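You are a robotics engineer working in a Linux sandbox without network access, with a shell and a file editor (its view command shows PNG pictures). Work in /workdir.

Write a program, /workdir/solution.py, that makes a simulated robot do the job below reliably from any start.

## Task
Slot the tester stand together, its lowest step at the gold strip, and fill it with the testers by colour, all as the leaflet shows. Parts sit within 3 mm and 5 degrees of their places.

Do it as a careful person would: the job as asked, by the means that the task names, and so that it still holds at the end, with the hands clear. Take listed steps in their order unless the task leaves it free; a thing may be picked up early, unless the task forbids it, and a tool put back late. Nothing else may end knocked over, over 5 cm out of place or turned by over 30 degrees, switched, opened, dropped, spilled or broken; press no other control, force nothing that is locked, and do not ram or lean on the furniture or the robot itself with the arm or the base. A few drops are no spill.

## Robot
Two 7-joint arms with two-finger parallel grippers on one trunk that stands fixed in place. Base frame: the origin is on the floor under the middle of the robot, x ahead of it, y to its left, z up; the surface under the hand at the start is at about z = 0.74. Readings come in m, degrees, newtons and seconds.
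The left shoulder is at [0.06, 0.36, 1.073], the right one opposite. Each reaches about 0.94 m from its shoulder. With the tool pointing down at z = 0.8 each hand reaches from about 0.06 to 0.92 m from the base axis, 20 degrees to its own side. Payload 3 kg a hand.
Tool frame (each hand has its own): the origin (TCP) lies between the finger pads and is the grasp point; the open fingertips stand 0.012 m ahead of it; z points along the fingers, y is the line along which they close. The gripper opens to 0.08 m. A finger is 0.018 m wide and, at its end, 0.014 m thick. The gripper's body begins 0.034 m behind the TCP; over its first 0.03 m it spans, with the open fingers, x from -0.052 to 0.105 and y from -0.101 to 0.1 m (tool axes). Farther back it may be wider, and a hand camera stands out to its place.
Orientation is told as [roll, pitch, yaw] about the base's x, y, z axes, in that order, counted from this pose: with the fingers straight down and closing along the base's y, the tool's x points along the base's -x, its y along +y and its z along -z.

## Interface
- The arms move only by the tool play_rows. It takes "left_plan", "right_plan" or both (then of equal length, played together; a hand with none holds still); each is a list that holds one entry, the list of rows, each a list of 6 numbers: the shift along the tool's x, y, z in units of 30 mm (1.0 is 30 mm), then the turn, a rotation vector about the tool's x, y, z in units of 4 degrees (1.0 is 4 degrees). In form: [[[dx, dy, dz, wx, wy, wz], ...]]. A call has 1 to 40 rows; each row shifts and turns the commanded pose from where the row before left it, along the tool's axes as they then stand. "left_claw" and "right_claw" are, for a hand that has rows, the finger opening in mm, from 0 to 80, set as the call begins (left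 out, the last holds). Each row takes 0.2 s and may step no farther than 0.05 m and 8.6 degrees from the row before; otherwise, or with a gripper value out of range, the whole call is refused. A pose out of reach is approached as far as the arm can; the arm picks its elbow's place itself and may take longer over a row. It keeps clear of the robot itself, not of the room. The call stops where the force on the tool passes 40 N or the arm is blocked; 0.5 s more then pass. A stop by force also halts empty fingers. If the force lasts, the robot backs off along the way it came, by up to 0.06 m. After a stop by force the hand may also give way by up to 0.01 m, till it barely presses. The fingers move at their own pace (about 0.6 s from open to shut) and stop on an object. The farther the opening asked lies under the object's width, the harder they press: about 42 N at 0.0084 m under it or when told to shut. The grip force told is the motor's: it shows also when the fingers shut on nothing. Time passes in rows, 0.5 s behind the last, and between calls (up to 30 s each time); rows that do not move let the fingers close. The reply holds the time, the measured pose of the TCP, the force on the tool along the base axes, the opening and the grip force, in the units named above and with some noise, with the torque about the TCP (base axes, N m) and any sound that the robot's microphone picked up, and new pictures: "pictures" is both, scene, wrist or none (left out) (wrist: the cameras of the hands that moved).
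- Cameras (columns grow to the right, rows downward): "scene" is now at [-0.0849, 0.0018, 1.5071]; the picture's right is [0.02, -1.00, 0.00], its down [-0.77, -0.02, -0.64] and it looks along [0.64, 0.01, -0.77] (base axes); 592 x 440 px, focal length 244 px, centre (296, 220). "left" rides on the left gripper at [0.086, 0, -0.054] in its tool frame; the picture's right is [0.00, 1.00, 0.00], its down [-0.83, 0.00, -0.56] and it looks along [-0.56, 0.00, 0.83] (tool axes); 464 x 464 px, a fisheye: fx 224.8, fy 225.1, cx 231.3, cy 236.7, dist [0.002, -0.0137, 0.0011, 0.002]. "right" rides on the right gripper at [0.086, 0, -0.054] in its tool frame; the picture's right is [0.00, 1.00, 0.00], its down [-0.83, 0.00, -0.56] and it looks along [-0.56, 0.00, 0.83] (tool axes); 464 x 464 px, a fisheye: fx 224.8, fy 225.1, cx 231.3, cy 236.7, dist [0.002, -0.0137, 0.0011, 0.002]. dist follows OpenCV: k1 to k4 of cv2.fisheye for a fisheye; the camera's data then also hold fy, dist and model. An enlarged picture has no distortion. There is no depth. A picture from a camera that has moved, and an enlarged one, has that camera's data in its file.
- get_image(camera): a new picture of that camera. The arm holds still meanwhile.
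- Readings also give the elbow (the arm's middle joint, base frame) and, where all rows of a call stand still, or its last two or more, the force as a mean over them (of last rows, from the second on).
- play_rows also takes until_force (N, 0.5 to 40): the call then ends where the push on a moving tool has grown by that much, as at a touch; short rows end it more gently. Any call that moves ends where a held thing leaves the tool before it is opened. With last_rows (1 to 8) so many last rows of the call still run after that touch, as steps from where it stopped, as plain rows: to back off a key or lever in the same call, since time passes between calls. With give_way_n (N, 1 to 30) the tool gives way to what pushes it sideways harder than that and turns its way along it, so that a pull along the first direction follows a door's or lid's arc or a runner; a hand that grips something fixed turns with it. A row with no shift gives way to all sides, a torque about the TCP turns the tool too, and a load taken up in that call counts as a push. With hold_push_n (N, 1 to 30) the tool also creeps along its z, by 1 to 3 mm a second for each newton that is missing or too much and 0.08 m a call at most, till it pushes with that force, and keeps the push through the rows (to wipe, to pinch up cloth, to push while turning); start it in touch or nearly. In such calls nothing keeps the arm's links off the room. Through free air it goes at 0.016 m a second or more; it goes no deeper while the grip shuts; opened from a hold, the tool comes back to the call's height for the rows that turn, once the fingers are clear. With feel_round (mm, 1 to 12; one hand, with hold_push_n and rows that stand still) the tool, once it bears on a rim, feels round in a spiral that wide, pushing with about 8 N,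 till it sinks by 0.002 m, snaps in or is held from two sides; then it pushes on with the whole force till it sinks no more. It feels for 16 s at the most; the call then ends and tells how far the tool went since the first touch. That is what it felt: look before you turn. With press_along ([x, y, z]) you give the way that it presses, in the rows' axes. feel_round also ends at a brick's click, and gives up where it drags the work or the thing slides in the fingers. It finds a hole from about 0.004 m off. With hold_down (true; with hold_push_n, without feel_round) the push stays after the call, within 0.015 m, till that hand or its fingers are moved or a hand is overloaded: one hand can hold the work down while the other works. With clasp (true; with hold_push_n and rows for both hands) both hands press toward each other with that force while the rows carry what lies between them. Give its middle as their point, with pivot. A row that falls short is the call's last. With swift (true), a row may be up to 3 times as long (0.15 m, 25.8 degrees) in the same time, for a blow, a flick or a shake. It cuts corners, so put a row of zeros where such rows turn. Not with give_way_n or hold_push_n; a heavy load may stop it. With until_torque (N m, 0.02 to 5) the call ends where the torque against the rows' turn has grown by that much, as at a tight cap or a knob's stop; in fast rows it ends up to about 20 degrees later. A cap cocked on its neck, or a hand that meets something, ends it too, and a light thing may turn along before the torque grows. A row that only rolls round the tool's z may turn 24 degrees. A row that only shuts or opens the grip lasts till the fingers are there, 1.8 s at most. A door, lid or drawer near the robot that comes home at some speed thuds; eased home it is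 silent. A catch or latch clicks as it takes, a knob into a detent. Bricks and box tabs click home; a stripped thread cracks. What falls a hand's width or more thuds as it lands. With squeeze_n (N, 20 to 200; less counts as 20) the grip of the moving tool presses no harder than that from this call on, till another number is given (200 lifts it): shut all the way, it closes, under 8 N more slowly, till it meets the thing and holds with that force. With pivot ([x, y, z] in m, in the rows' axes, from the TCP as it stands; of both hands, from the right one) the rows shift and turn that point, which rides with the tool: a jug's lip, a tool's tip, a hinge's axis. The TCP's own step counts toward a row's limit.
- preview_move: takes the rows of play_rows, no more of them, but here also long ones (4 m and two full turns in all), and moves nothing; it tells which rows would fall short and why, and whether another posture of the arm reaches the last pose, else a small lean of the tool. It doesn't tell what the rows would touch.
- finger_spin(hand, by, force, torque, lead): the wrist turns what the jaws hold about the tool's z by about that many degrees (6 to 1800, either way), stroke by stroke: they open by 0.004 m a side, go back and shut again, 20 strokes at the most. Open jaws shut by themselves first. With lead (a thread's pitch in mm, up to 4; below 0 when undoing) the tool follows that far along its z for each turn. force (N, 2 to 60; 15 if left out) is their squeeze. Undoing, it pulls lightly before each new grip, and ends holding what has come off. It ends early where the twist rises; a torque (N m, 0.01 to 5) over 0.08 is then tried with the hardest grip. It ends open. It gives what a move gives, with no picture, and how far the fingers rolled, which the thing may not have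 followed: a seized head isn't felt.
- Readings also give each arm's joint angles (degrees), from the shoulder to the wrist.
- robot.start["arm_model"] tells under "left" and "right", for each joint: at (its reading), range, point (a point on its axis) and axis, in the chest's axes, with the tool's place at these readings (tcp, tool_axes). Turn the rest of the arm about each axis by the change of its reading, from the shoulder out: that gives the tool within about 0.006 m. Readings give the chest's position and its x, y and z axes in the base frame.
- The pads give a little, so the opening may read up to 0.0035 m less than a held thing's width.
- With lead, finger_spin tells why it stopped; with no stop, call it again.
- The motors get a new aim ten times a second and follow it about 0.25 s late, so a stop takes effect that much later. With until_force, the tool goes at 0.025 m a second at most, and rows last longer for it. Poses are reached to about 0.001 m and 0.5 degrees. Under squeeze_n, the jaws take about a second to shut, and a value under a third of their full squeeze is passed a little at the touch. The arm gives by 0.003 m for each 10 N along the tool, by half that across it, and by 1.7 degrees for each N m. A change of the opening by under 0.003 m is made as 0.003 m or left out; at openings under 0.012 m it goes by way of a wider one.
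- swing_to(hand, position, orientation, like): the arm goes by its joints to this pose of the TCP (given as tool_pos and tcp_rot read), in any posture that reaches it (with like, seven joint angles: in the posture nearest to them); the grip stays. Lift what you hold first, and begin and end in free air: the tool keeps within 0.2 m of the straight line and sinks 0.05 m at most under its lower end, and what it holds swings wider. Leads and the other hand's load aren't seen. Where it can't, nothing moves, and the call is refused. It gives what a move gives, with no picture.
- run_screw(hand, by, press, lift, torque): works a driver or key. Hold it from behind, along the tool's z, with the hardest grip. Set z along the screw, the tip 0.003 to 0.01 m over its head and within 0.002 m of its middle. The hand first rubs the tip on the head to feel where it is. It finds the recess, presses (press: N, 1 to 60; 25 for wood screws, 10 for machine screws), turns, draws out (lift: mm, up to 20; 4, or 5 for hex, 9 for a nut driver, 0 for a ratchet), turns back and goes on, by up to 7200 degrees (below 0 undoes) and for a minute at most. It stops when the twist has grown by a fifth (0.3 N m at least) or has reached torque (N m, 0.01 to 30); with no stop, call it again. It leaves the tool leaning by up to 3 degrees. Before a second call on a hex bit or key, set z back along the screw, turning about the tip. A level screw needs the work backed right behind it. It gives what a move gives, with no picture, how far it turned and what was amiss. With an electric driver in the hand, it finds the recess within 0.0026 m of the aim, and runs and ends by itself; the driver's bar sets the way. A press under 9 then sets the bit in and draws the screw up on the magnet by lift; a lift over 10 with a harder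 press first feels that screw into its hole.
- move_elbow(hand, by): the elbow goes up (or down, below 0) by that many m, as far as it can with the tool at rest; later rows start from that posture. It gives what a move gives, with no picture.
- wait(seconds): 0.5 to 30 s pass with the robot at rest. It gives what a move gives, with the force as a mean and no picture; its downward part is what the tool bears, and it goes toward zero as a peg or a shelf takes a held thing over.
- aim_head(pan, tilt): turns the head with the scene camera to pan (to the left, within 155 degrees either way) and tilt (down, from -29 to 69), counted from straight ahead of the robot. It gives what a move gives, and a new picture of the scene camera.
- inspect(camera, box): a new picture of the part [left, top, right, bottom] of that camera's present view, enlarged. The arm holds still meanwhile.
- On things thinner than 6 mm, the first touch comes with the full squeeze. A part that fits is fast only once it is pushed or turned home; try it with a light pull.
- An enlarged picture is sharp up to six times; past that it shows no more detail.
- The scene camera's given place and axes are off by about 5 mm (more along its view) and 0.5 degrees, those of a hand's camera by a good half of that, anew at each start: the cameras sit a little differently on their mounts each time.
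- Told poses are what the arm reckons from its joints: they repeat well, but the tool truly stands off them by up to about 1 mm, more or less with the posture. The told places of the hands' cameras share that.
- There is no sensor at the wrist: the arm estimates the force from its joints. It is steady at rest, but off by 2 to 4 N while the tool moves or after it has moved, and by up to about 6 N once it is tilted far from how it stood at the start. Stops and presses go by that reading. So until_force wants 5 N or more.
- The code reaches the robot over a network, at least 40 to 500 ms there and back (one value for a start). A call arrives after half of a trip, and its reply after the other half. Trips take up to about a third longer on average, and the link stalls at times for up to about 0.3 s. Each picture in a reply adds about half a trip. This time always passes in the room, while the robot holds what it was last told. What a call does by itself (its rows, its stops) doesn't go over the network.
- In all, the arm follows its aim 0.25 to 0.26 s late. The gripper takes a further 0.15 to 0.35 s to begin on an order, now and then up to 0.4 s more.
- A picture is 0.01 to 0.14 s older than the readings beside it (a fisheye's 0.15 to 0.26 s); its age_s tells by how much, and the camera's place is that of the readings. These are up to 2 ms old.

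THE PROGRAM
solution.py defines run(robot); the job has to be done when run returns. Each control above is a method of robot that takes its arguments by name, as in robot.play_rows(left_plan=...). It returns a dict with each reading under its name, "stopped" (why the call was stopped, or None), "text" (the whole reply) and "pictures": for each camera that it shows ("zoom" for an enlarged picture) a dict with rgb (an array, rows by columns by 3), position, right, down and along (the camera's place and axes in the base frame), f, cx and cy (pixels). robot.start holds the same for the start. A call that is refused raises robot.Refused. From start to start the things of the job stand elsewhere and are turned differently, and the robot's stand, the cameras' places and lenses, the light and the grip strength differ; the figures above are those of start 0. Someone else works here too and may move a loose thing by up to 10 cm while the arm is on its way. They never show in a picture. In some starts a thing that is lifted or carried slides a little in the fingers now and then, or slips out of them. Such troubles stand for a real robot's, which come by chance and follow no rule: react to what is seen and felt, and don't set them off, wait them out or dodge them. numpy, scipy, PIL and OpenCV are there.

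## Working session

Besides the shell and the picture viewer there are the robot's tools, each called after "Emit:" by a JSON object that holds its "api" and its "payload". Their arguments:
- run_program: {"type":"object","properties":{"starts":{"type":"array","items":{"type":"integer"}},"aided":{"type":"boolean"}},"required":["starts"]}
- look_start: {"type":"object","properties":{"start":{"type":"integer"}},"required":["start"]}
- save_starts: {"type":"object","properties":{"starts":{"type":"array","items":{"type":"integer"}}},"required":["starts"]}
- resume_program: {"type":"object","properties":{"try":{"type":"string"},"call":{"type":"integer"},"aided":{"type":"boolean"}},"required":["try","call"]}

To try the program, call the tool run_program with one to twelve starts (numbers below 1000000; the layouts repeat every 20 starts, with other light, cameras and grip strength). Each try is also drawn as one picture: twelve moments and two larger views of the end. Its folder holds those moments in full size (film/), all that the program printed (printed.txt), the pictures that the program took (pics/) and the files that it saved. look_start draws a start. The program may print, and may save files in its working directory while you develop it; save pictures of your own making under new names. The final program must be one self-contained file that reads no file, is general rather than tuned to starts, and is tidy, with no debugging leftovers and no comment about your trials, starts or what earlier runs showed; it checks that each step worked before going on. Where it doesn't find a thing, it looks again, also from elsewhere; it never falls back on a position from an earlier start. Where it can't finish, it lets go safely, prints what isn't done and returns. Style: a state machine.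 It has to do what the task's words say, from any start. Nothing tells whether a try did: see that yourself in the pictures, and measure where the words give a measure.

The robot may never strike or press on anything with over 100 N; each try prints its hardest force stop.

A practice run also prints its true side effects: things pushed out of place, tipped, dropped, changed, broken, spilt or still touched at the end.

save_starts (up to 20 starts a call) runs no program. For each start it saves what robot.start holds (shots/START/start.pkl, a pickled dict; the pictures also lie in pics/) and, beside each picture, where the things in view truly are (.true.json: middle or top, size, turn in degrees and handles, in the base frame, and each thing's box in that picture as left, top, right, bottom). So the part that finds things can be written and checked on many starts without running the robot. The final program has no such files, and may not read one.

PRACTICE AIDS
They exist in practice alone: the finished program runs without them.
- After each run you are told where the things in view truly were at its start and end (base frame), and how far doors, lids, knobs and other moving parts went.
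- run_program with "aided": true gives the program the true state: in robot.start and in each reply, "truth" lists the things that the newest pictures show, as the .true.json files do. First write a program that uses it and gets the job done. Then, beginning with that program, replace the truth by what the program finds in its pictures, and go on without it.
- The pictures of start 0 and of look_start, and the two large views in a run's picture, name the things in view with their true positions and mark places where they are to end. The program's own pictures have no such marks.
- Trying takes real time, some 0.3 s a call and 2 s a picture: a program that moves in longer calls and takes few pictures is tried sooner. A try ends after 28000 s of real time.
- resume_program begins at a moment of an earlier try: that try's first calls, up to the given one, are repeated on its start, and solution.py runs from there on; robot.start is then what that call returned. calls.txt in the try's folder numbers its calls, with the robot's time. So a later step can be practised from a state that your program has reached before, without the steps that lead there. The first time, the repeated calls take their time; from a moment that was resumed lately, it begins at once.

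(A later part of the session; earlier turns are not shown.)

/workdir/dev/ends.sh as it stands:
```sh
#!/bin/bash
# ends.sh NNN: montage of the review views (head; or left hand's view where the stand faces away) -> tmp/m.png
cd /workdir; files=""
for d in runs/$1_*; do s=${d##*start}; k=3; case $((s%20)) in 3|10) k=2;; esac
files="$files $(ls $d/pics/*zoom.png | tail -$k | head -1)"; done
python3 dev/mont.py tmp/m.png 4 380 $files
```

View /workdir/runs/068_start444/film.png

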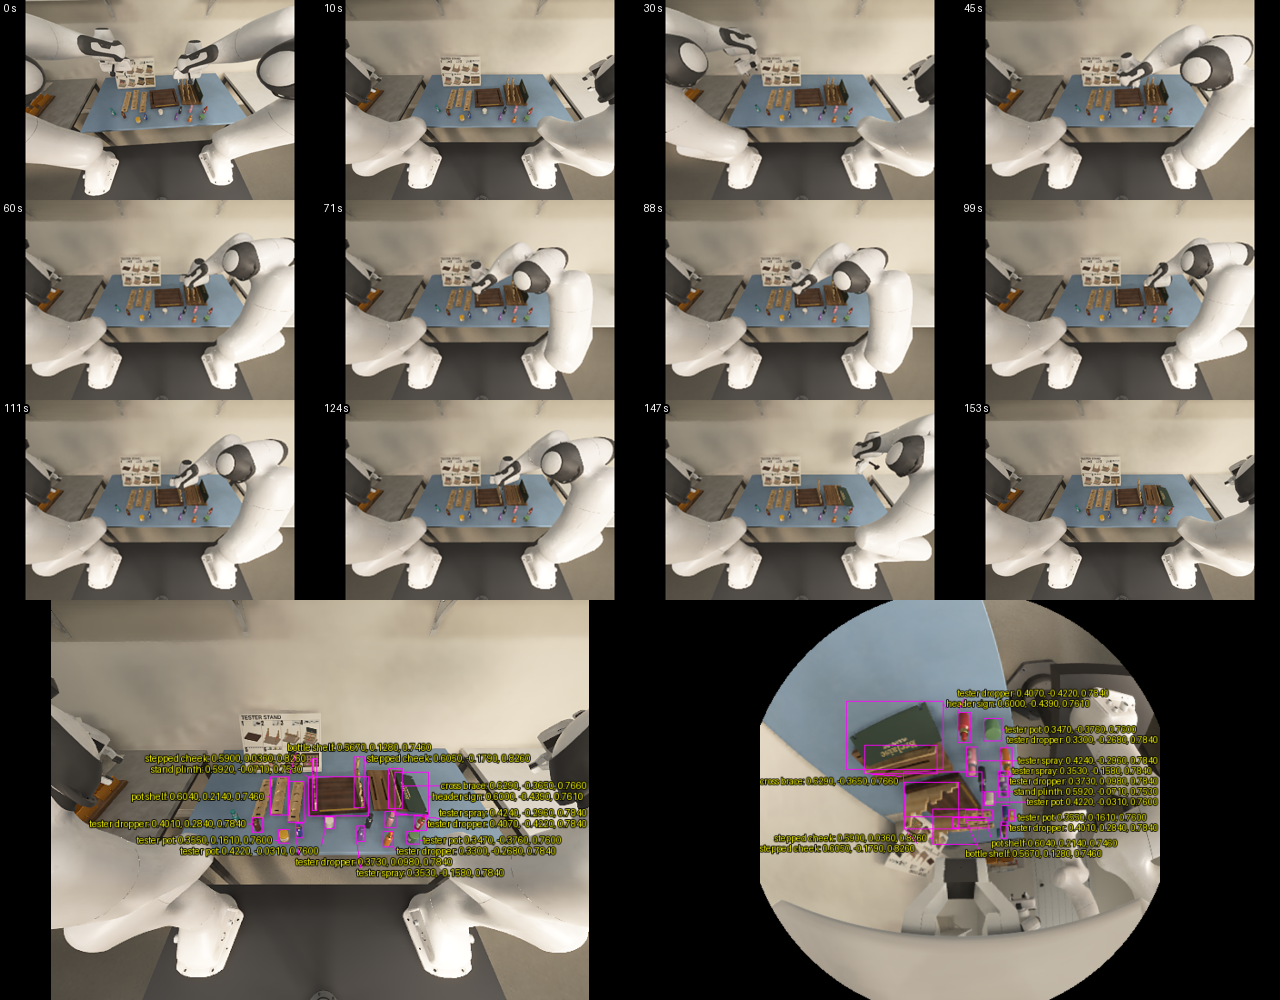

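```bash
cd /workdir && d=runs/068_start444/pics; python3 dev/mont.py tmp/m.png 3 500 $d/091_zoom.png $d/094_right.png $d/106_right.png $d/109_right.png $d/112_zoom.png; ls $d | grep png | tail -12; cat src/70_job.py
```

```text
080_zoom.png
083_right.png
085_left.png
086_zoom.png
088_right.png
089_left.png
091_zoom.png
094_right.png
106_right.png
109_right.png
111_scene.png
112_zoom.png

# ---------------------------------------------------------------------------------------------------
# The job
# ---------------------------------------------------------------------------------------------------

MOST_STEPS = 120    # for the whole job
DRAG_PUSH = 16      # N on the plinth while it is drawn over the table
SEARCH_SPOTS = ((400, -480), (400, 480), (640, -520), (640, 520), (400, -170), (400, 170), (720, -170), (720, 170))
SEARCH_HEIGHT = 270
HOME_WITHIN = 4.0   # how far over its seat a thing may be let go
# For a thing that has caught: its shift in each next try, along it and across it.
RETRY_SHIFTS = ((0, 0), (0, 0), (0, 1), (0, -1), (1.2, 0), (-1.2, 0), (0, 2), (0, -2), (2.2, 0), (-2.2, 0))


class Job:
    """A state machine: each state is a method that returns the next one."""

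    def __init__(self, robot):
        self.link = Link(robot)
        self.left, self.right = self.arms = [Arm(self.link, side) for side in ("left", "right")]
        self.world = World()
        self.planner = Planner(self.world, self.arms)
        self.head_eye = View(robot.start["pictures"]["scene"]).eye
        self.scene_correction = np.eye(4)
        self.plan = None
        self.workplace = None  # where the plinth is to be drawn
        self.surveyed = False
        self.doubted = []      # the testers that were looked at again after the stand was filled
        self.steps = 0

    def run(self):
        state = self.survey
        while state:
            try:
                state = state()
            except (Stopped, self.link.robot.Refused):
                state = self.recover

    # -- States -------------------------------------------------------------------------------------

    def survey(self):
        """Find the things from the head, and set all three cameras right against the plinth."""
        world = self.world
        whole, *scene = self.scene_views()
        world.table = table_outline(whole)
        for thing in (world.plinth, world.rack, world.leaflet):
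            world.find(thing, scene)
        if world.plinth.local is None and not self.look_for([world.plinth]):
            return self.finish
        for arm in self.arms:
            self.calibrate(arm)
        self.scene_correction, _ = fit_camera([scene], world.plinth.pose, (5, 5, 12, 0.5, 0.5, 0.5), 0.3,
                                              world.solids([world.plinth]))
        for thing in world.things[1:]:
            world.find(thing, scene, upright=True)
        self.look_for(world.missing(), from_head=False)
        self.workplace = self.planner.workplace()
        self.surveyed = True
        return self.choose

    def choose(self):
        """Plan the next step."""
        world, planner = self.world, self.planner
        world.note_losses()
        self.plan, waiting = None, world.waiting()
        self.steps += 1
        if self.steps > MOST_STEPS or any(thing.failures >= MOST_FAILURES for thing in waiting):
            return self.finish
        if not waiting:
            return self.review
        thing, sign, free = waiting[0], world.sign, self.free_arms()
        for held in world.held():
            if held is thing or held is not sign:
                return self.choose_for_held(held, held is thing and self.workplace is None)
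        if world.sought():
            return self.search
        if self.workplace is not None:
            way = planner.plinth_way(self.workplace, planner.plan_drag(self.workplace, free)[1])
            return self.take if self.clear(way, 12, world.loose_testers(), free) else self.draw_plinth
        if thing in (world.brace, sign) and sign.parent not in self.arms:  # in the rack, it bars the way to the brace
            self.plan = planner.plan(sign, free, [])
            return self.take if self.plan else self.failed(thing)
        self.plan = planner.plan_seating(thing, free)
        return self.take if self.plan else self.choose_for_barred(thing, free)

    def choose_for_barred(self, thing, free):
        """Plan what has to happen first, where none of the free arms can bring a thing to its seat."""
        world, planner = self.world, self.planner
        others = [tester for tester in world.loose_testers() if tester is not thing]
        self.plan = planner.plan_seating(thing, self.arms, others)
        if self.plan and self.plan.arm not in free:
            return self.hand_over
        if self.plan:
            return self.take if self.clear(planner.hand_space(self.plan), 30, others, free) else self.failed(thing)
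        thing.failures += 1
        room = max(planner.seating_room(thing, arm, [world.plinth.pose])[0] for arm in free)
        if not thing.is_round or room < LEAST_ROOM:
            self.workplace = planner.workplace()
            return self.choose
        if self.set_aside(thing, free):
            return self.take
        reach = planner.plan(thing, free, [], ignoring=others)
        return self.take if reach and self.clear(planner.hand_space(reach), 30, others, free) else self.choose

    def choose_for_held(self, thing, seating):
        """Plan where a thing that is in the fingers goes."""
        planner = self.planner
        fit_to_seat = seating and (thing.is_round or not thing.grip.lying)
        self.plan = planner.plan_held(thing, planner.seat_goals(thing), True) if fit_to_seat else None
        if self.plan:
            return self.put
        thing.failures += seating
        if thing is self.world.sign or thing.grip.lying and thing in (self.world.brace, *self.world.shelves):
            in_other_hand = self.world.children(self.other(thing.parent))
            if not in_other_hand:
                return self.hand_over
            thing = in_other_hand[0]
        self.plan = planner.plan_held(thing, planner.spare_goals(thing), False)
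        return self.lay_down if self.plan else self.finish

    def clear(self, space, gap, testers, arms):
        """Plan to set aside the nearest of the testers within gap of the points in space; tells whether one can be."""
        gaps = {tester: clearance(space, moved(tester.shape.solids, tester.pose)) for tester in testers}
        return any(gaps[tester] < gap and self.set_aside(tester, arms, space) for tester in sorted(gaps, key=gaps.get))

    def set_aside(self, thing, arms, keep_clear=()):
        """Plan to put a tester out of the way, or where an arm can take it; tells whether it can be done."""
        self.plan = self.planner.plan(thing, arms, self.planner.spare_goals(thing, keep_clear))
        return self.plan is not None

    def failed(self, thing):
        thing.failures += 1
        if self.plan and self.plan.thing is thing:
            thing.bad_plans += (self.plan,)
        return self.choose

    def search(self):
        """Look for a thing that is not where it was."""
        thing = self.world.sought()
        for arm in self.arms:
            arm.glide(raised(arm.aim, max(0, TABLE_Z + SEARCH_HEIGHT - arm.aim[2, 3])))
        if not (self.look_for_dropped(thing) or self.look_for([thing])):
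            thing.failures += MOST_FAILURES // 3
        return self.choose

    def relocate(self):
        """The plinth or the rack doesn't show where it was: look for both from the head."""
        world, views = self.world, self.scene_views()[1:]
        for base in (world.plinth, world.rack):
            world.find_loaded(base, views, world.measure(base, views))
        return self.failed(self.plan.thing)

    def draw_plinth(self):
        """Draw the plinth over the table by one of its slots, to where all its seats are in reach."""
        world, plinth = self.world, self.world.plinth
        arm, hook = self.planner.plan_drag(self.workplace, self.free_arms())
        plinth.failures += 1
        if not arm or plinth.failures > MOST_FAILURES:
            self.workplace = None
            return self.choose
        hover = raised(plinth.pose @ hook, 110)
        self.park(self.other(arm))
        self.travel(arm, hover)
        view = arm.look(hover, opening=80)
        shown = world.track_around(self.workplace[:3, 3], view, plinth)
        if shown and distance(raised(plinth.pose @ hook, 110), hover) < 10:
            arm.glide(raised(plinth.pose @ hook, 12), step=25, rest=1)
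            arm.glide(raised(plinth.pose @ hook, -3), until_force=8)
            arm.drag((self.workplace - plinth.pose)[:2, 3], DRAG_PUSH)
            plinth.set(shift(*(arm.pose - plinth.pose @ hook)[:2, 3]) @ plinth.pose)
            world.track(plinth, arm.look(raised(arm.aim, 100)))
        self.workplace = self.planner.workplace()
        return self.choose

    def take(self):
        """Look at the thing from close above, grip it and lift it."""
        world, plan = self.world, self.plan
        arm, thing = plan.arm, plan.thing
        self.park(self.other(arm))
        hover = self.hover_over(plan)
        self.travel(arm, hover)
        view = arm.look(hover, opening=plan.grip.opening)
        if not world.track_around(hover[:3, 3], view, thing.parent or thing):
            if thing.parent is world.rack:
                return self.relocate
            thing.forget()
            return self.failed(thing)
        stand = thing.pose
        if distance(self.hover_over(plan), hover) > 15 or not self.planner.is_clear(plan) or not self.grasp(plan):
            return self.failed(thing)
        arm.glide(raised(arm.aim, 25), step=10)
        if arm.gap < plan.grip.width - 4:  # it has slid down, and hangs by its tip
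            self.let_go(plan, stand)
            return self.failed(thing)
        return self.choose if plan.goal is None else self.put if plan.seating else self.lay_down

    def hand_over(self):
        """Pass the held part to the other hand."""
        part = self.world.held()[0]
        giver, taker, opening = part.parent, self.other(part.parent), part.grip.opening + 10
        meeting = self.planner.meeting(part)
        self.park(taker)
        self.travel(giver, meeting)
        if not self.world.measure_hold(part, self.with_side_view(giver.look(meeting), giver, part)):
            return self.failed(part)
        plan = Plan(part, taker, part.grips[0], 180)
        hover = self.hover_over(plan)
        self.travel(taker, hover @ shift(z=-60))
        view = taker.look(hover, opening=plan.grip.opening)
        hand = moved(fingers(giver.gap) + PALM, giver.pose)
        part.set(fit_pose(part.shape, [view], part.pose, (2, 2, 1.5, 0.3, 0.5, 0.5), hand).pose, giver)
        leaver = taker
        if self.grasp(plan):
            giver.set_fingers(opening)
            leaver = giver
        leaver.glide(leaver.aim @ shift(z=-100))
        self.park(leaver)
        return self.choose if leaver is giver else self.failed(part)

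    def put(self):
        """Carry the thing over its seat, line it up by the camera, slide it down and let go."""
        world, plan = self.world, self.plan
        arm, thing = plan.arm, plan.thing
        self.park(self.other(arm))
        goal = expected = world.plinth.pose @ plan.goal
        self.travel(arm, raised(goal, thing.depth + 40) @ inverse(thing.local))
        for stage in range(2):
            low = raised(goal, thing.depth + 14) @ inverse(thing.local)
            if stage:
                arm.glide(raised(low, arm.aim[2, 3] - low[2, 3]), raised(low, 20), step=30)
                arm.glide(low, until_force=9)
            view = arm.look()
            if not world.track(world.plinth, view):
                return self.relocate
            if thing is world.brace and thing.catches and world.note_perched(world.cheeks, view):
                return self.failed(thing)  # drawn out again, the brace has lifted a cheek
            if not world.measure_hold(thing, self.with_side_view(view, arm, thing)):
                return self.failed(thing)
            goal = world.measure_seat(thing, plan.goal, view)
            if distance(goal, expected) > 12:
                return self.failed(thing)
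        height = self.slide_in(plan, goal)
        if height > HOME_WITHIN:
            thing.catches += 1
            if height < thing.depth:  # set straight again, it comes out without lifting what it is caught in
                arm.glide(raised(goal, height) @ inverse(thing.local), until_force=9)
            arm.glide(raised(arm.aim, thing.depth + 20), step=10)
            return self.failed(thing)
        arm.set_fingers(plan.grip.release)
        thing.parent, thing.local = world.plinth, plan.goal
        return self.check

    def check(self):
        """Back away and see whether the thing stands in its seat."""
        world, plan = self.world, self.plan
        arm, thing = plan.arm, plan.thing
        for _ in range(2):
            view = arm.look(raised(arm.aim, 55), step=20)
            world.track(world.plinth, view)
            fit = world.measure_seated(thing, self.with_side_view(view, arm, thing), thing.pose)
            if fit.quality > 0.45 and thing.is_seated_at(fit.pose):
                return self.choose
        if fit.quality > 0.45:
            thing.set(fit.pose)
        else:
            thing.forget()
        return self.failed(thing)

    def review(self):
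        """Look the filled stand over with all cameras, and go closer to a tester that doesn't show in its seat."""
        world = self.world
        seated = [thing for thing in world.testers if thing.parent is world.plinth]
        for arm in self.arms:
            self.park(arm)
        views = [self.stand_view(arm, [thing.surroundings for thing in seated]) for arm in (None, *self.arms)]
        for thing in seated:
            fit = world.measure_seated(thing, views, thing.pose)
            if thing not in self.doubted and not (fit.quality > 0.5 and thing.is_seated_at(fit.pose)):
                self.doubted.append(thing)
                self.plan = plan = self.planner.plan_seating(thing, self.arms, seated)
                if plan:
                    self.travel(plan.arm, raised(world.plinth.pose @ plan.goal @ plan.grip.tool, 45))
                    return self.check
        return self.finish

    def lay_down(self):
        """Set the held thing down on the table."""
        plan = self.plan
        arm, thing = plan.arm, plan.thing
        self.park(self.other(arm))
        self.travel(arm, raised(plan.goal, thing.depth + 40) @ inverse(thing.local))
        self.world.measure_hold(thing, [arm.look()])
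        if arm.is_empty:
            return self.failed(thing)
        arm.glide(*[raised(plan.goal, thing.depth + height) @ inverse(thing.local) for height in (40, 6)], step=30)
        self.let_go(plan, plan.goal)
        return self.choose

    def recover(self):
        """After a stop or a refusal: see what the hands still hold, and start the step anew."""
        self.steps += 5
        self.link.call("wait", seconds=1)  # till the fingers have come to rest
        for arm in self.arms:
            arm.aim = arm.pose
        if self.steps > MOST_STEPS + 20:
            return self.report
        if not self.surveyed:
            return self.survey if self.steps < MOST_STEPS else self.finish
        return self.failed(self.plan.thing) if self.plan else self.choose

    def finish(self):
        """Set down what the hands still hold, and take them away."""
        self.world.note_losses()
        for thing in self.world.held():
            self.plan = self.planner.plan_held(thing, self.planner.spare_goals(thing), False)
            if self.plan:
                return self.lay_down
        for arm in self.arms:
            self.park(arm)
        return self.report

    def report(self):
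        undone = [thing.name for thing in self.world.unseated()]
        print("Not done: " + ", ".join(undone) if undone else "The stand is built and filled.")

    # -- Moves --------------------------------------------------------------------------------------

    def other(self, arm):
        return self.right if arm is self.left else self.left

    def free_arms(self):
        return [arm for arm in self.arms if not self.world.children(arm)]

    def arm_near(self, spot):
        return min(self.free_arms(), key=lambda arm: np.linalg.norm(arm.chain.shoulder[:2] - spot))

    def travel(self, arm, goal):
        """Rise, and swing over to a pose at or above the goal."""
        if distance(arm.aim, goal) > 3 or angle_between(arm.aim, goal) > 2:
            for _ in range(3):  # the arm picks its own posture as it rises, and the swings depend on that
                start, swings = self.planner.route(arm, goal)
                if distance(start, arm.aim) < 2:
                    break
                arm.glide(start)
            for poses, joints in swings:
                arm.swing(poses, joints)

    def park(self, arm):
        """Take a hand to its own side, from where its camera overlooks the table."""
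        yaw = 42 if self.world.children(arm) else 72  # a held board hides what lies straight ahead
        pose = tool_pose((360, arm.outward * 600, 1130), -arm.outward * yaw, 28)
        if distance(arm.aim, pose) > 10:
            self.travel(arm, pose)

    def hover_over(self, plan):
        """The pose over the grip at which the fingertips are well above the thing and any tester."""
        thing = plan.thing
        if thing in self.world.shelves and thing.parent in self.arms:  # it is passed on sideways
            return plan.pick @ shift(z=-60)
        post = 40 * (thing.shape is CHEEK and not thing.is_lying)  # the fingers go down beside it
        top = max(apply(thing.pose, thing.shape.skin)[:, 2].max() - post, TABLE_Z + 90)
        return raised(plan.pick, top + 30 - plan.pick[2, 3])

    def grasp(self, plan):
        """Go down from the hover and shut the fingers; tells whether they hold the thing."""
        arm, grip, hover = plan.arm, plan.grip, self.hover_over(plan)
        up = np.array([0, 0, 1]) if grip.lying else plan.thing.pose[:3, 2]
        arm.glide(hover, shift(*up * min(36, distance(hover, plan.pick))) @ plan.pick, step=25)
        arm.glide(plan.pick, until_force=10)
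        if distance(arm.pose, plan.pick) < 4:
            if arm.set_fingers(0) and abs(arm.gap + 0.8 - grip.width) < 2.5:
                plan.thing.hold(arm, grip, plan.thing.pose @ turn(z=plan.turn))
                return True
            arm.set_fingers(grip.opening)
        arm.glide(hover)
        return False

    def let_go(self, plan, goal):
        """Lower the held thing till it stands on the table, open the fingers and back away."""
        arm, thing = plan.arm, plan.thing
        arm.glide(raised(goal, -4) @ inverse(thing.local), until_force=9)
        # The sign tips over if it has room to lean.
        arm.set_fingers(plan.grip.width + 3 if thing is self.world.sign else plan.grip.release)
        thing.set(goal)
        arm.glide(raised(arm.aim, 55), step=20)

    def slide_in(self, plan, goal):
        """Lower the held thing to its goal; tells how far short of that it stays."""
        arm, thing = plan.arm, plan.thing
        aside = shift(*RETRY_SHIFTS[thing.catches % len(RETRY_SHIFTS)])
        way = [*(thing.entry or [shift(z=thing.depth + 6)]), shift(z=-2.5)]
        way = [goal @ aside @ pose @ inverse(thing.local) for pose in way]
        arm.glide(way[0], rest=1)
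        arm.glide(*way[1:], until_force=14 if thing in self.world.shelves else 9)
        height = self.height_left(arm, thing, goal)
        if HOME_WITHIN < height < thing.depth + 3 and thing.is_round:
            arm.feel_for_pocket()
        elif HOME_WITHIN < height < thing.bite:
            arm.glide(raised(goal, -4) @ inverse(thing.local), until_force=22)
        else:
            return height
        return self.height_left(arm, thing, goal)

    def height_left(self, arm, thing, goal):
        """How far a held thing stands over its goal; a flat part is measured anew, since it may turn in the fingers."""
        if arm.is_empty:
            return np.inf
        if not thing.is_round and not self.world.measure_hold(thing, self.with_side_view(arm.look(), arm, thing)):
            return np.inf
        return thing.height_over(thing.pose, goal)

    # -- Looks --------------------------------------------------------------------------------------

    def head_view(self):
        return View(self.link.call("aim_head", pan=0, tilt=50)["pictures"]["scene"], self.scene_correction)

    def scene_views(self):
        """The head's whole view, and the table's left and right half enlarged, with the arms out of the way."""
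        for arm in self.arms:
            self.park(arm)
        whole = self.head_view()
        halves = [np.array([(200, y, TABLE_Z) for y in ys] + [(950, y, 900) for y in ys])
                  for ys in ((-20, 580), (-580, 20))]
        return [whole] + [self.link.close_up("scene", whole, half) for half in halves]

    def stand_view(self, arm, spaces, hand=()):
        """The stand and some sets of points, enlarged from afar by an arm's camera or (None) by the head's."""
        whole = arm.look() if arm else self.head_view()
        points = np.concatenate([*spaces, self.world.plinth.surroundings])
        return self.world.align(self.link.close_up(arm.side if arm else "scene", whole, points, [*hand, *whole.hand]))

    def with_side_view(self, view, arm, thing):
        """An upright board is edge-on to the hand that works it: add a view from the head or the other hand."""
        if thing not in self.world.racked:
            return [view]
        other, pose = self.other(arm), thing.pose
        eyes = {None: self.head_eye, other: other.pose[:3, 3]}
        looker = max(eyes, key=lambda looker: abs(unit(eyes[looker] - pose[:3, 3]) @ pose[:3, 1]))
        return [view, self.stand_view(looker, [thing.surroundings], arm.solids)]

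    def look_at(self, arm, point, yaw, height):
        self.park(self.other(arm))
        self.travel(arm, self.planner.viewpoint(arm, point, yaw, height))
        return arm.look()

    def look_for(self, things, from_head=True):
        """Look from the head and then from place after place, till the things are found; tells whether they are."""
        for spot in [None] * from_head + list(SEARCH_SPOTS):
            if all(thing.local is not None for thing in things):
                break
            views = [self.look_at(self.arm_near(spot), spot, 0, SEARCH_HEIGHT)] if spot else self.scene_views()[1:]
            for thing in self.world.missing():
                self.world.find(thing, views, upright=thing.lost_at is None and not thing.failures)
        return all(thing.local is not None for thing in things)

    def look_for_dropped(self, thing):
        """Look from two sides and from the head at where a thing may have landed; tells whether it is found."""
        for pose in self.world.landings(thing):
            arm = self.arm_near(pose[:2, 3])
            views = [self.look_at(arm, pose[:2, 3] + (0, side * 110), -side * 60, SEARCH_HEIGHT) for side in (1, -1)]
            self.park(arm)
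            views.append(self.stand_view(None, [slab(-170, 170, -170, 170, TABLE_Z + 50) + (*pose[:2, 3], 0)]))
            if self.world.find_dropped(thing, views, pose):
                return True
        return False

    def calibrate(self, arm):
        """Set a hand's camera right by looking at the plinth from three sides."""
        plinth = self.world.plinth
        for height in (200, 230, 180):
            shots = [[self.look_at(arm, plinth.pose[:3, 3], arm.outward * yaw, height)] for yaw in (40, -40, -120)]
            correction, fit = fit_camera(shots, plinth.pose, (4, 4, 4, 0.4, 0.4, 0.4), 8, self.world.solids([plinth]))
            if fit.quality > 0.85:
                arm.camera_correction = correction
                plinth.set(fit.pose)
                return
            self.world.find(plinth, shots[-1])


def run(robot):
    Job(robot).run()
```

View /workdir/tmp/m.png

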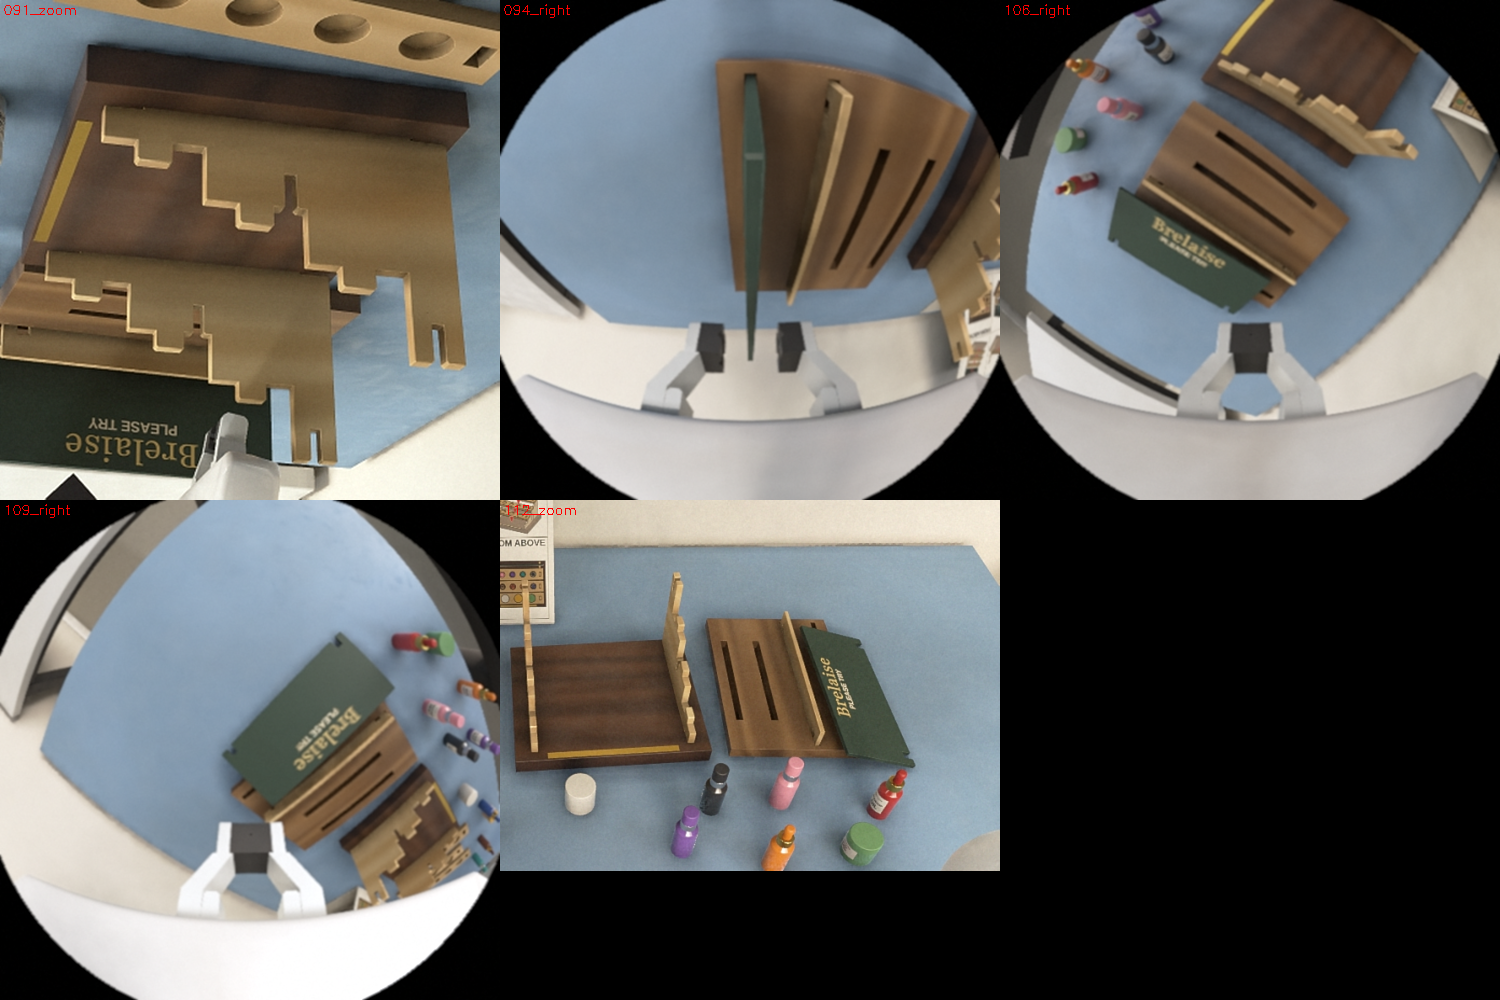

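```bash
cd /workdir && dev/ends.sh 068; for d in runs/068_*; do echo $d waits $(grep -c " wait" $d/calls.txt); done; cat src/00_head.py src/10_shapes.py
```

```text
runs/068_start436 waits 0
runs/068_start437 waits 0
runs/068_start438 waits 0
runs/068_start439 waits 0
runs/068_start440 waits 2
runs/068_start441 waits 0
runs/068_start442 waits 0
runs/068_start443 waits 0
runs/068_start444 waits 1
runs/068_start445 waits 1
runs/068_start446 waits 1
runs/068_start447 waits 0
"""Slot the tester stand together and fill it with the testers, as its leaflet shows.

The job runs as a state machine (class Job). Things are found by their colours and then measured by
fitting their edges in the pictures; each one is measured again in the fingers and in its seat.
Lengths are in millimetres and angles in degrees; a pose is a 4 x 4 matrix in the base frame.
"""
from dataclasses import dataclass
from functools import cache, cached_property
from itertools import product

import cv2
import numpy as np
from scipy.ndimage import gaussian_filter, map_coordinates
from scipy.optimize import least_squares
from scipy.spatial import cKDTree
from scipy.spatial.transform import Rotation

TABLE_Z = 740.0


# ---------------------------------------------------------------------------------------------------
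# Poses
# ---------------------------------------------------------------------------------------------------

def frame(position=(0, 0, 0), axes=None):
    pose = np.eye(4)
    pose[:3, 3] = position
    if axes is not None:
        pose[:3, :3] = axes
    return pose


def shift(x=0.0, y=0.0, z=0.0):
    return frame((x, y, z))


def turn(x=0.0, y=0.0, z=0.0):
    """A turn by a rotation vector."""
    return frame(axes=Rotation.from_rotvec([x, y, z], degrees=True).as_matrix())


def nudge(change):
    """The pose for six numbers: a shift and a rotation vector."""
    return shift(*change[:3]) @ turn(*change[3:6])


def nudges(changes):
    """The poses for many rows of six numbers."""
    poses = np.tile(np.eye(4), (len(changes), 1, 1))
    poses[:, :3, 3], poses[:, :3, :3] = changes[:, :3], Rotation.from_rotvec(changes[:, 3:], degrees=True).as_matrix()
    return poses


def change_of(pose):
    """The six numbers of a pose; the reverse of nudge."""
    return np.r_[pose[:3, 3], Rotation.from_matrix(pose[:3, :3]).as_rotvec(degrees=True)]


def inverse(pose):
    return np.linalg.inv(pose)


def apply(pose, points):
    return np.asarray(points, float) @ pose[:3, :3].T + pose[:3, 3]


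def spread(points, poses):
    """The points at each of many poses."""
    return points @ poses[:, :3, :3].transpose(0, 2, 1) + poses[:, None, :3, 3]


def yaw_of(pose):
    """How far a pose is turned about the vertical, judged by its y axis."""
    return np.degrees(np.arctan2(-pose[0, 1], pose[1, 1]))


def tilt_of(pose):
    return np.degrees(np.arccos(np.clip(pose[2, 2], -1, 1)))


def raised(pose, height):
    return shift(z=height) @ pose


def distance(a, b):
    return float(np.linalg.norm(a[:3, 3] - b[:3, 3]))


def angle_between(a, b):
    return float(np.linalg.norm(change_of(inverse(a) @ b)[3:]))


def unit(vectors):
    vectors = np.asarray(vectors, float)
    return vectors / np.maximum(np.linalg.norm(vectors, axis=-1, keepdims=True), 1e-9)


def grid(*axes):
    return np.stack(np.meshgrid(*axes, indexing="ij"), -1).reshape(-1, len(axes))


def slab(x0, x1, y0, y1, z, step=22):
    return grid(*[np.linspace(a, b, int((b - a) / step) + 1) for a, b in ((x0, x1), (y0, y1))], [z])


def circle(radius, count=24, centre=(0, 0)):
    angles = np.arange(count) * 2 * np.pi / count
    return np.c_[np.cos(angles), np.sin(angles)] * radius + centre


def rectangle(x0, x1, y0, y1):
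    return np.array([(x0, y0), (x1, y0), (x1, y1), (x0, y1)], float)


# ---------------------------------------------------------------------------------------------------
# Shapes: edges for the cameras, solids for hiding and for keeping clear
# ---------------------------------------------------------------------------------------------------

@dataclass
class Solid:
    """A box, its upright edges rounded by radius (a cylinder where it has no width of its own)."""
    pose: np.ndarray
    half: np.ndarray
    radius: float = 0.0

    def moved(self, pose):
        return Solid(pose @ self.pose, self.half, self.radius)

    @property
    def extent(self):
        return self.half + (self.radius, self.radius, 0)

    def distance(self, points):
        excess = np.abs((points - self.pose[:3, 3]) @ self.pose[:3, :3]) - self.half
        x, y, z = excess[..., 0], excess[..., 1], excess[..., 2]
        side = np.hypot(np.maximum(x, 0), np.maximum(y, 0)) + np.minimum(np.maximum(x, y), 0) - self.radius
        return np.hypot(np.maximum(side, 0), np.maximum(z, 0)) + np.minimum(np.maximum(side, z), 0)

    def hides(self, eye, points, grow=0.0):
        """Which of the points lie behind this solid as seen from eye."""
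        start = (eye - self.pose[:3, 3]) @ self.pose[:3, :3]
        ray = (points - eye) @ self.pose[:3, :3]
        ray = np.where(np.abs(ray) < 1e-9, 1e-9, ray)
        near, far = (-self.extent - grow - start) / ray, (self.extent + grow - start) / ray
        enter, leave = np.minimum(near, far).max(-1), np.maximum(near, far).min(-1)
        return (enter < leave) & (enter < 1) & (leave > 0)

    def skin(self, step):
        """Points all over the surface."""
        points = grid(*[np.linspace(-e, e, int(np.ceil(2 * e / step)) + 1) for e in self.extent])
        points = points[(np.abs(points) > self.extent - 1e-6).any(1)]
        if self.radius:
            points[:, :2] *= np.minimum(1, self.radius / np.maximum(np.hypot(*points[:, :2].T), 1e-6))[:, None]
        return apply(self.pose, points)


def box(x0, x1, y0, y1, z0, z1):
    low, high = np.array([x0, y0, z0], float), np.array([x1, y1, z1], float)
    return Solid(frame((low + high) / 2), np.abs(high - low) / 2)


def cylinder(radius, z0, z1):
    return Solid(shift(z=(z0 + z1) / 2), np.array([0, 0, abs(z1 - z0) / 2]), radius)


def moved(solids, pose):
    return [solid.moved(pose) for solid in solids]


def clearance(points, solids):
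    """The least distance from each set of points (last axis but one) to the solids."""
    least = np.full(points.shape[:-2], 200.0)
    low, high = points.reshape(-1, 3).min(0), points.reshape(-1, 3).max(0)
    for solid in solids:
        reach = np.abs(solid.pose[:3, :3]) @ solid.extent + 100
        if (solid.pose[:3, 3] > low - reach).all() and (solid.pose[:3, 3] < high + reach).all():
            least = np.minimum(least, solid.distance(points).min(-1))
    return least


class Shape:
    """A flat-faced part. Each edge sample is a point, a tangent and the normals of its two faces."""

    def __init__(self, solids=()):
        self.solids = list(solids)
        self.samples = np.zeros((0, 4, 3))

    def line(self, a, b, face, other_face, step=4.0, least=1):
        a, b = np.array(a, float), np.array(b, float)
        count = max(least, int(np.linalg.norm(b - a) / step))
        shares = (np.arange(count) + 1) / (count + 1) if least > 1 else (np.arange(count) + 0.5) / count
        rows = [(a + share * (b - a), unit(b - a), face, other_face) for share in shares]
        self.samples = np.concatenate([self.samples, np.array(rows, float)])

    def prism(self, outline, low, high, upright=False):
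        """An anticlockwise outline in x, y drawn out along z, or (upright) one in x, z drawn out along y."""
        order = [0, 2, 1] if upright else [0, 1, 2]
        outline = np.array(outline, float)
        sides = np.roll(outline, -1, 0) - outline
        normals = np.c_[unit(sides[:, ::-1] * (1, -1)), np.zeros(len(sides))][:, order]
        axis = np.eye(3)[2][order]
        for i, (corner, side) in enumerate(zip(outline, sides)):
            ends = [np.r_[corner, level][order] for level in (low, high)]
            self.line(*ends, normals[i - 1], normals[i], step=3.0, least=4)
            if np.hypot(*side) > 4:
                for end, face in zip(ends, (-axis, axis)):
                    self.line(end, end + np.r_[side, 0][order], normals[i], face)
        return self

    def rim(self, outline, z, up=1):
        """The outline of an opening or an inlay in a level face."""
        for a, b in zip(outline, np.roll(outline, -1, 0)):
            self.line((*a, z), (*b, z), (0, 0, up), (0, 0, up), step=3.0)
        return self

    def add(self, other, pose):
        samples = other.samples @ pose[:3, :3].T
        samples[:, 0] += pose[:3, 3]
        self.samples = np.concatenate([self.samples, samples])
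        self.solids += moved(other.solids, pose)
        return self

    def edges(self, eye):
        """Points and tangents of the edges that show from eye."""
        points, tangents = self.samples[:, 0], self.samples[:, 1]
        facing = np.einsum("nk,nfk->nf", unit(eye - points), self.samples[:, 2:])
        grazing = (facing.min(1) > 0) & (facing.min(1) < 0.06)
        seen = (facing.max(1) > 0.01) & ~grazing
        for solid in self.solids:
            seen &= ~solid.hides(eye, points + 0.3 * self.samples[:, 2:].sum(1), grow=-0.1)
        return points[seen], tangents[seen]

    @cached_property
    def skin(self):
        return np.concatenate([solid.skin(10) for solid in self.solids])

    def overlaps(self, pose, solids):
        """Whether a good share of the part, at that pose, would lie inside the solids."""
        core = 0.9 * self.skin + 0.1 * self.skin.mean(0)
        return np.mean(clearance(apply(pose, core)[:, None], solids) < 0) > 0.15


class Turned(Shape):
    """A round part, by its outline of (radius, z) from the foot up; its colour changes at the heights in bands."""

    def __init__(self, outline, bands, solids):
        super().__init__(solids)
        self.outline, self.bands = np.array(outline, float), bands
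        self.radius, self.height = self.outline.max(0)

    def edges(self, eye):
        corners, sides = self.outline[:-1], np.diff(self.outline, axis=0)
        bearing, span = np.arctan2(eye[1], eye[0]), np.hypot(*eye[:2])
        slant = sides[:, 1] * corners[:, 0] + sides[:, 0] * (eye[2] - corners[:, 1])
        limbs = np.arccos(np.clip(slant / np.maximum(sides[:, 1] * span, 1e-6), -1, 1))  # how far round each side shows
        samples = [(0, 0, 0, 0, 0, 0)]  # radius, z and angle, and the tangent outward, upward and round
        for index, (corner, side, limb) in enumerate(zip(corners, sides, limbs)):
            count = int(np.hypot(*side) / 2.5 + 0.3) * (0.2 < limb < np.pi - 0.2)
            samples += [(*(corner + side * (k + 0.5) / count), way * limb, *unit(side), 0)
                        for k in range(count) for way in (-1, 1)]
            first, last = sorted((limbs[index - 1], limb))
            first = 0.0 if corner[1] in self.bands else first
            count = int((last - first) * corner[0] / 1.5 + 0.5)
            samples += [(*corner, way * (first + (last - first) * (k + 0.5) / count), 0, 0, 1)
                        for k in range(count) for way in (-1, 1)]
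        radius, z, angle, outward, upward, around = np.array(samples[1:]).T
        cos, sin = np.cos(bearing + angle), np.sin(bearing + angle)
        points = np.c_[radius * cos, radius * sin, z]
        tangents = np.c_[outward * cos - around * sin, outward * sin + around * cos, upward]
        rays = points[:, None] + unit(eye - points)[:, None] * np.arange(1, 90, 1.5)[:, None]
        inside = np.interp(rays[..., 2], self.outline[:, 1], self.outline[:, 0]) - np.hypot(rays[..., 0], rays[..., 1])
        seen = inside.max(1) < 0.2
        return points[seen], tangents[seen]


CHAMFER = 1.5
CHEEK_X = 108.3  # how far each cheek stands from the stand's middle
STEPS = ((-73, 20), (-15, 52), (43, 84))  # middle and height of the cheek's steps


def tab(middle, width, foot, height):
    """The outline of a chamfered tab, from right to left."""
    right, left, top, ease = middle + width / 2, middle - width / 2, foot + height, CHAMFER
    return [(right, foot), (right, top - ease), (right - ease, top),
            (left + ease, top), (left, top - ease), (left, foot)]


def notch(middle, width, mouth, depth):
    """The outline of a notch with a chamfered mouth, from right to left; it opens upward if depth > 0."""
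    right, left, ease = middle + width / 2, middle - width / 2, np.sign(depth) * CHAMFER
    return [(right + CHAMFER, mouth), (right, mouth - ease), (right, mouth - depth),
            (left, mouth - depth), (left, mouth - ease), (left - CHAMFER, mouth)]


def make_cheek():
    """x runs from the low front to the post at the back; z = 0 is the shoulder above the tenon."""
    outline = [(-102, 0), (-80, 0), (-80, -12.5), (-78.5, -14), (78.5, -14), (80, -12.5), (80, 0), (102, 0), (102, 135)]
    outline += notch(87, 7, 135, 22) + [(72, 135)]
    solids = [box(-80, 80, -4.5, 4.5, -14, 0), box(72, 102, -4.5, 4.5, 0, 135)]
    for middle, height in STEPS[::-1]:
        outline += [(middle + 29, height)] + (notch(5, 7, height, 20) if height == 52 else [])
        outline += tab(middle, 20, height, 12) + [(middle - 29, height)]
        solids += [box(middle - 29, middle + 29, -4.5, 4.5, 0, height),
                   box(middle - 10, middle + 10, -4.5, 4.5, height, height + 11)]
    return Shape(solids).prism(outline, -4.5, 4.5, upright=True)


def make_board(height, notch_depth):
    """The brace or the sign, standing on its notched edge."""
    outline = [(-125, 0)] + notch(-CHEEK_X, 10, 0, -notch_depth)[::-1] + notch(CHEEK_X, 10, 0, -notch_depth)[::-1]
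    outline += [(125, 0), (125, height), (-125, height)]
    return Shape([box(-125, 125, -3, 3, 0, height)]).prism(outline, -3, 3, upright=True)


def make_shelf(pockets, radius):
    shape = Shape([box(-125, 125, -27, 27, 0, 12)]).prism(rectangle(-125, 125, -27, 27), 0, 12)
    for x in (-CHEEK_X, CHEEK_X):
        hole = rectangle(x - 5, x + 5, -10.5, 10.5)
        shape.rim(hole, 12).rim(hole, 0, up=-1)
    for x in pockets:
        shape.rim(circle(radius, 32, (x, 0)), 12)
    return shape


def make_plinth():
    """z = 0 is the top; the gold strip runs along the front, at -y."""
    shape = Shape([box(-135, 135, -112, 112, -26, 0)]).prism(rectangle(-135, 135, -112, 112), -26, 0)
    for x in (-CHEEK_X, CHEEK_X):
        shape.rim(rectangle(x - 5, x + 5, -75.5, 85.5), 0)
    shape.rim(rectangle(-90, 90, -110, -100), 0)
    x, y, z = shape.samples[:, 0].T
    shape.samples = shape.samples[(y > -111) | (abs(x) > 94) | (z < -1)]  # the strip outshines the edge beside it
    return shape


BOTTLE_POCKETS, POT_POCKETS = (-75, -25, 25, 75), (-64.1, 0, 64.1)
PLINTH, CHEEK, BRACE, SIGN = make_plinth(), make_cheek(), make_board(40, 20), make_board(110, 14)
BOTTLE_SHELF, POT_SHELF = make_shelf(BOTTLE_POCKETS, 14.85), make_shelf(POT_POCKETS, 21)
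BOTTLE = [(0, 0), (13.1, 0), (13.8, 0.7), (13.8, 51.5), (9.5, 57), (9.5, 58)]
SPRAY = Turned(BOTTLE + [(9.5, 69.2), (9.6, 87), (8.6, 88), (0, 88)], (58, 69.2),
               [cylinder(14, 0, 55), cylinder(9.5, 55, 88)])
DROPPER = Turned(BOTTLE + [(9.5, 70), (5.1, 70), (5.1, 77), (5.8, 84), (5.2, 88.3), (2.5, 89.2), (0, 89.2)], (58, 70),
                 [cylinder(14, 0, 55), cylinder(9.5, 55, 70), cylinder(6, 70, 89)])
POT = Turned([(0, 0), (18.7, 0), (20.2, 1.5), (20.2, 40), (19.2, 41), (0, 41)], (), [cylinder(20, 0, 41)])
RACK = Shape([box(-135, 135, -95, 95, -20, 0)]).prism(rectangle(-135, 135, -95, 95), -20, 0)
RACK_SLOTS = ((CHEEK, shift(y=75)), (CHEEK, shift(y=25)), (BRACE, shift(0, -25, -14)), (SIGN, shift(0, -75, -14)))

LEAFLET_FACE = turn(y=30)
LEAFLET = Shape([box(0, 195, -212, 212, 0, 4), box(35, 195, -212, 212, 0, 45)])
LEAFLET.add(Shape([box(0, 40, -212, 212, 0, 304)]).prism(rectangle(0, 4, -212, 212), 0, 304), LEAFLET_FACE)
```

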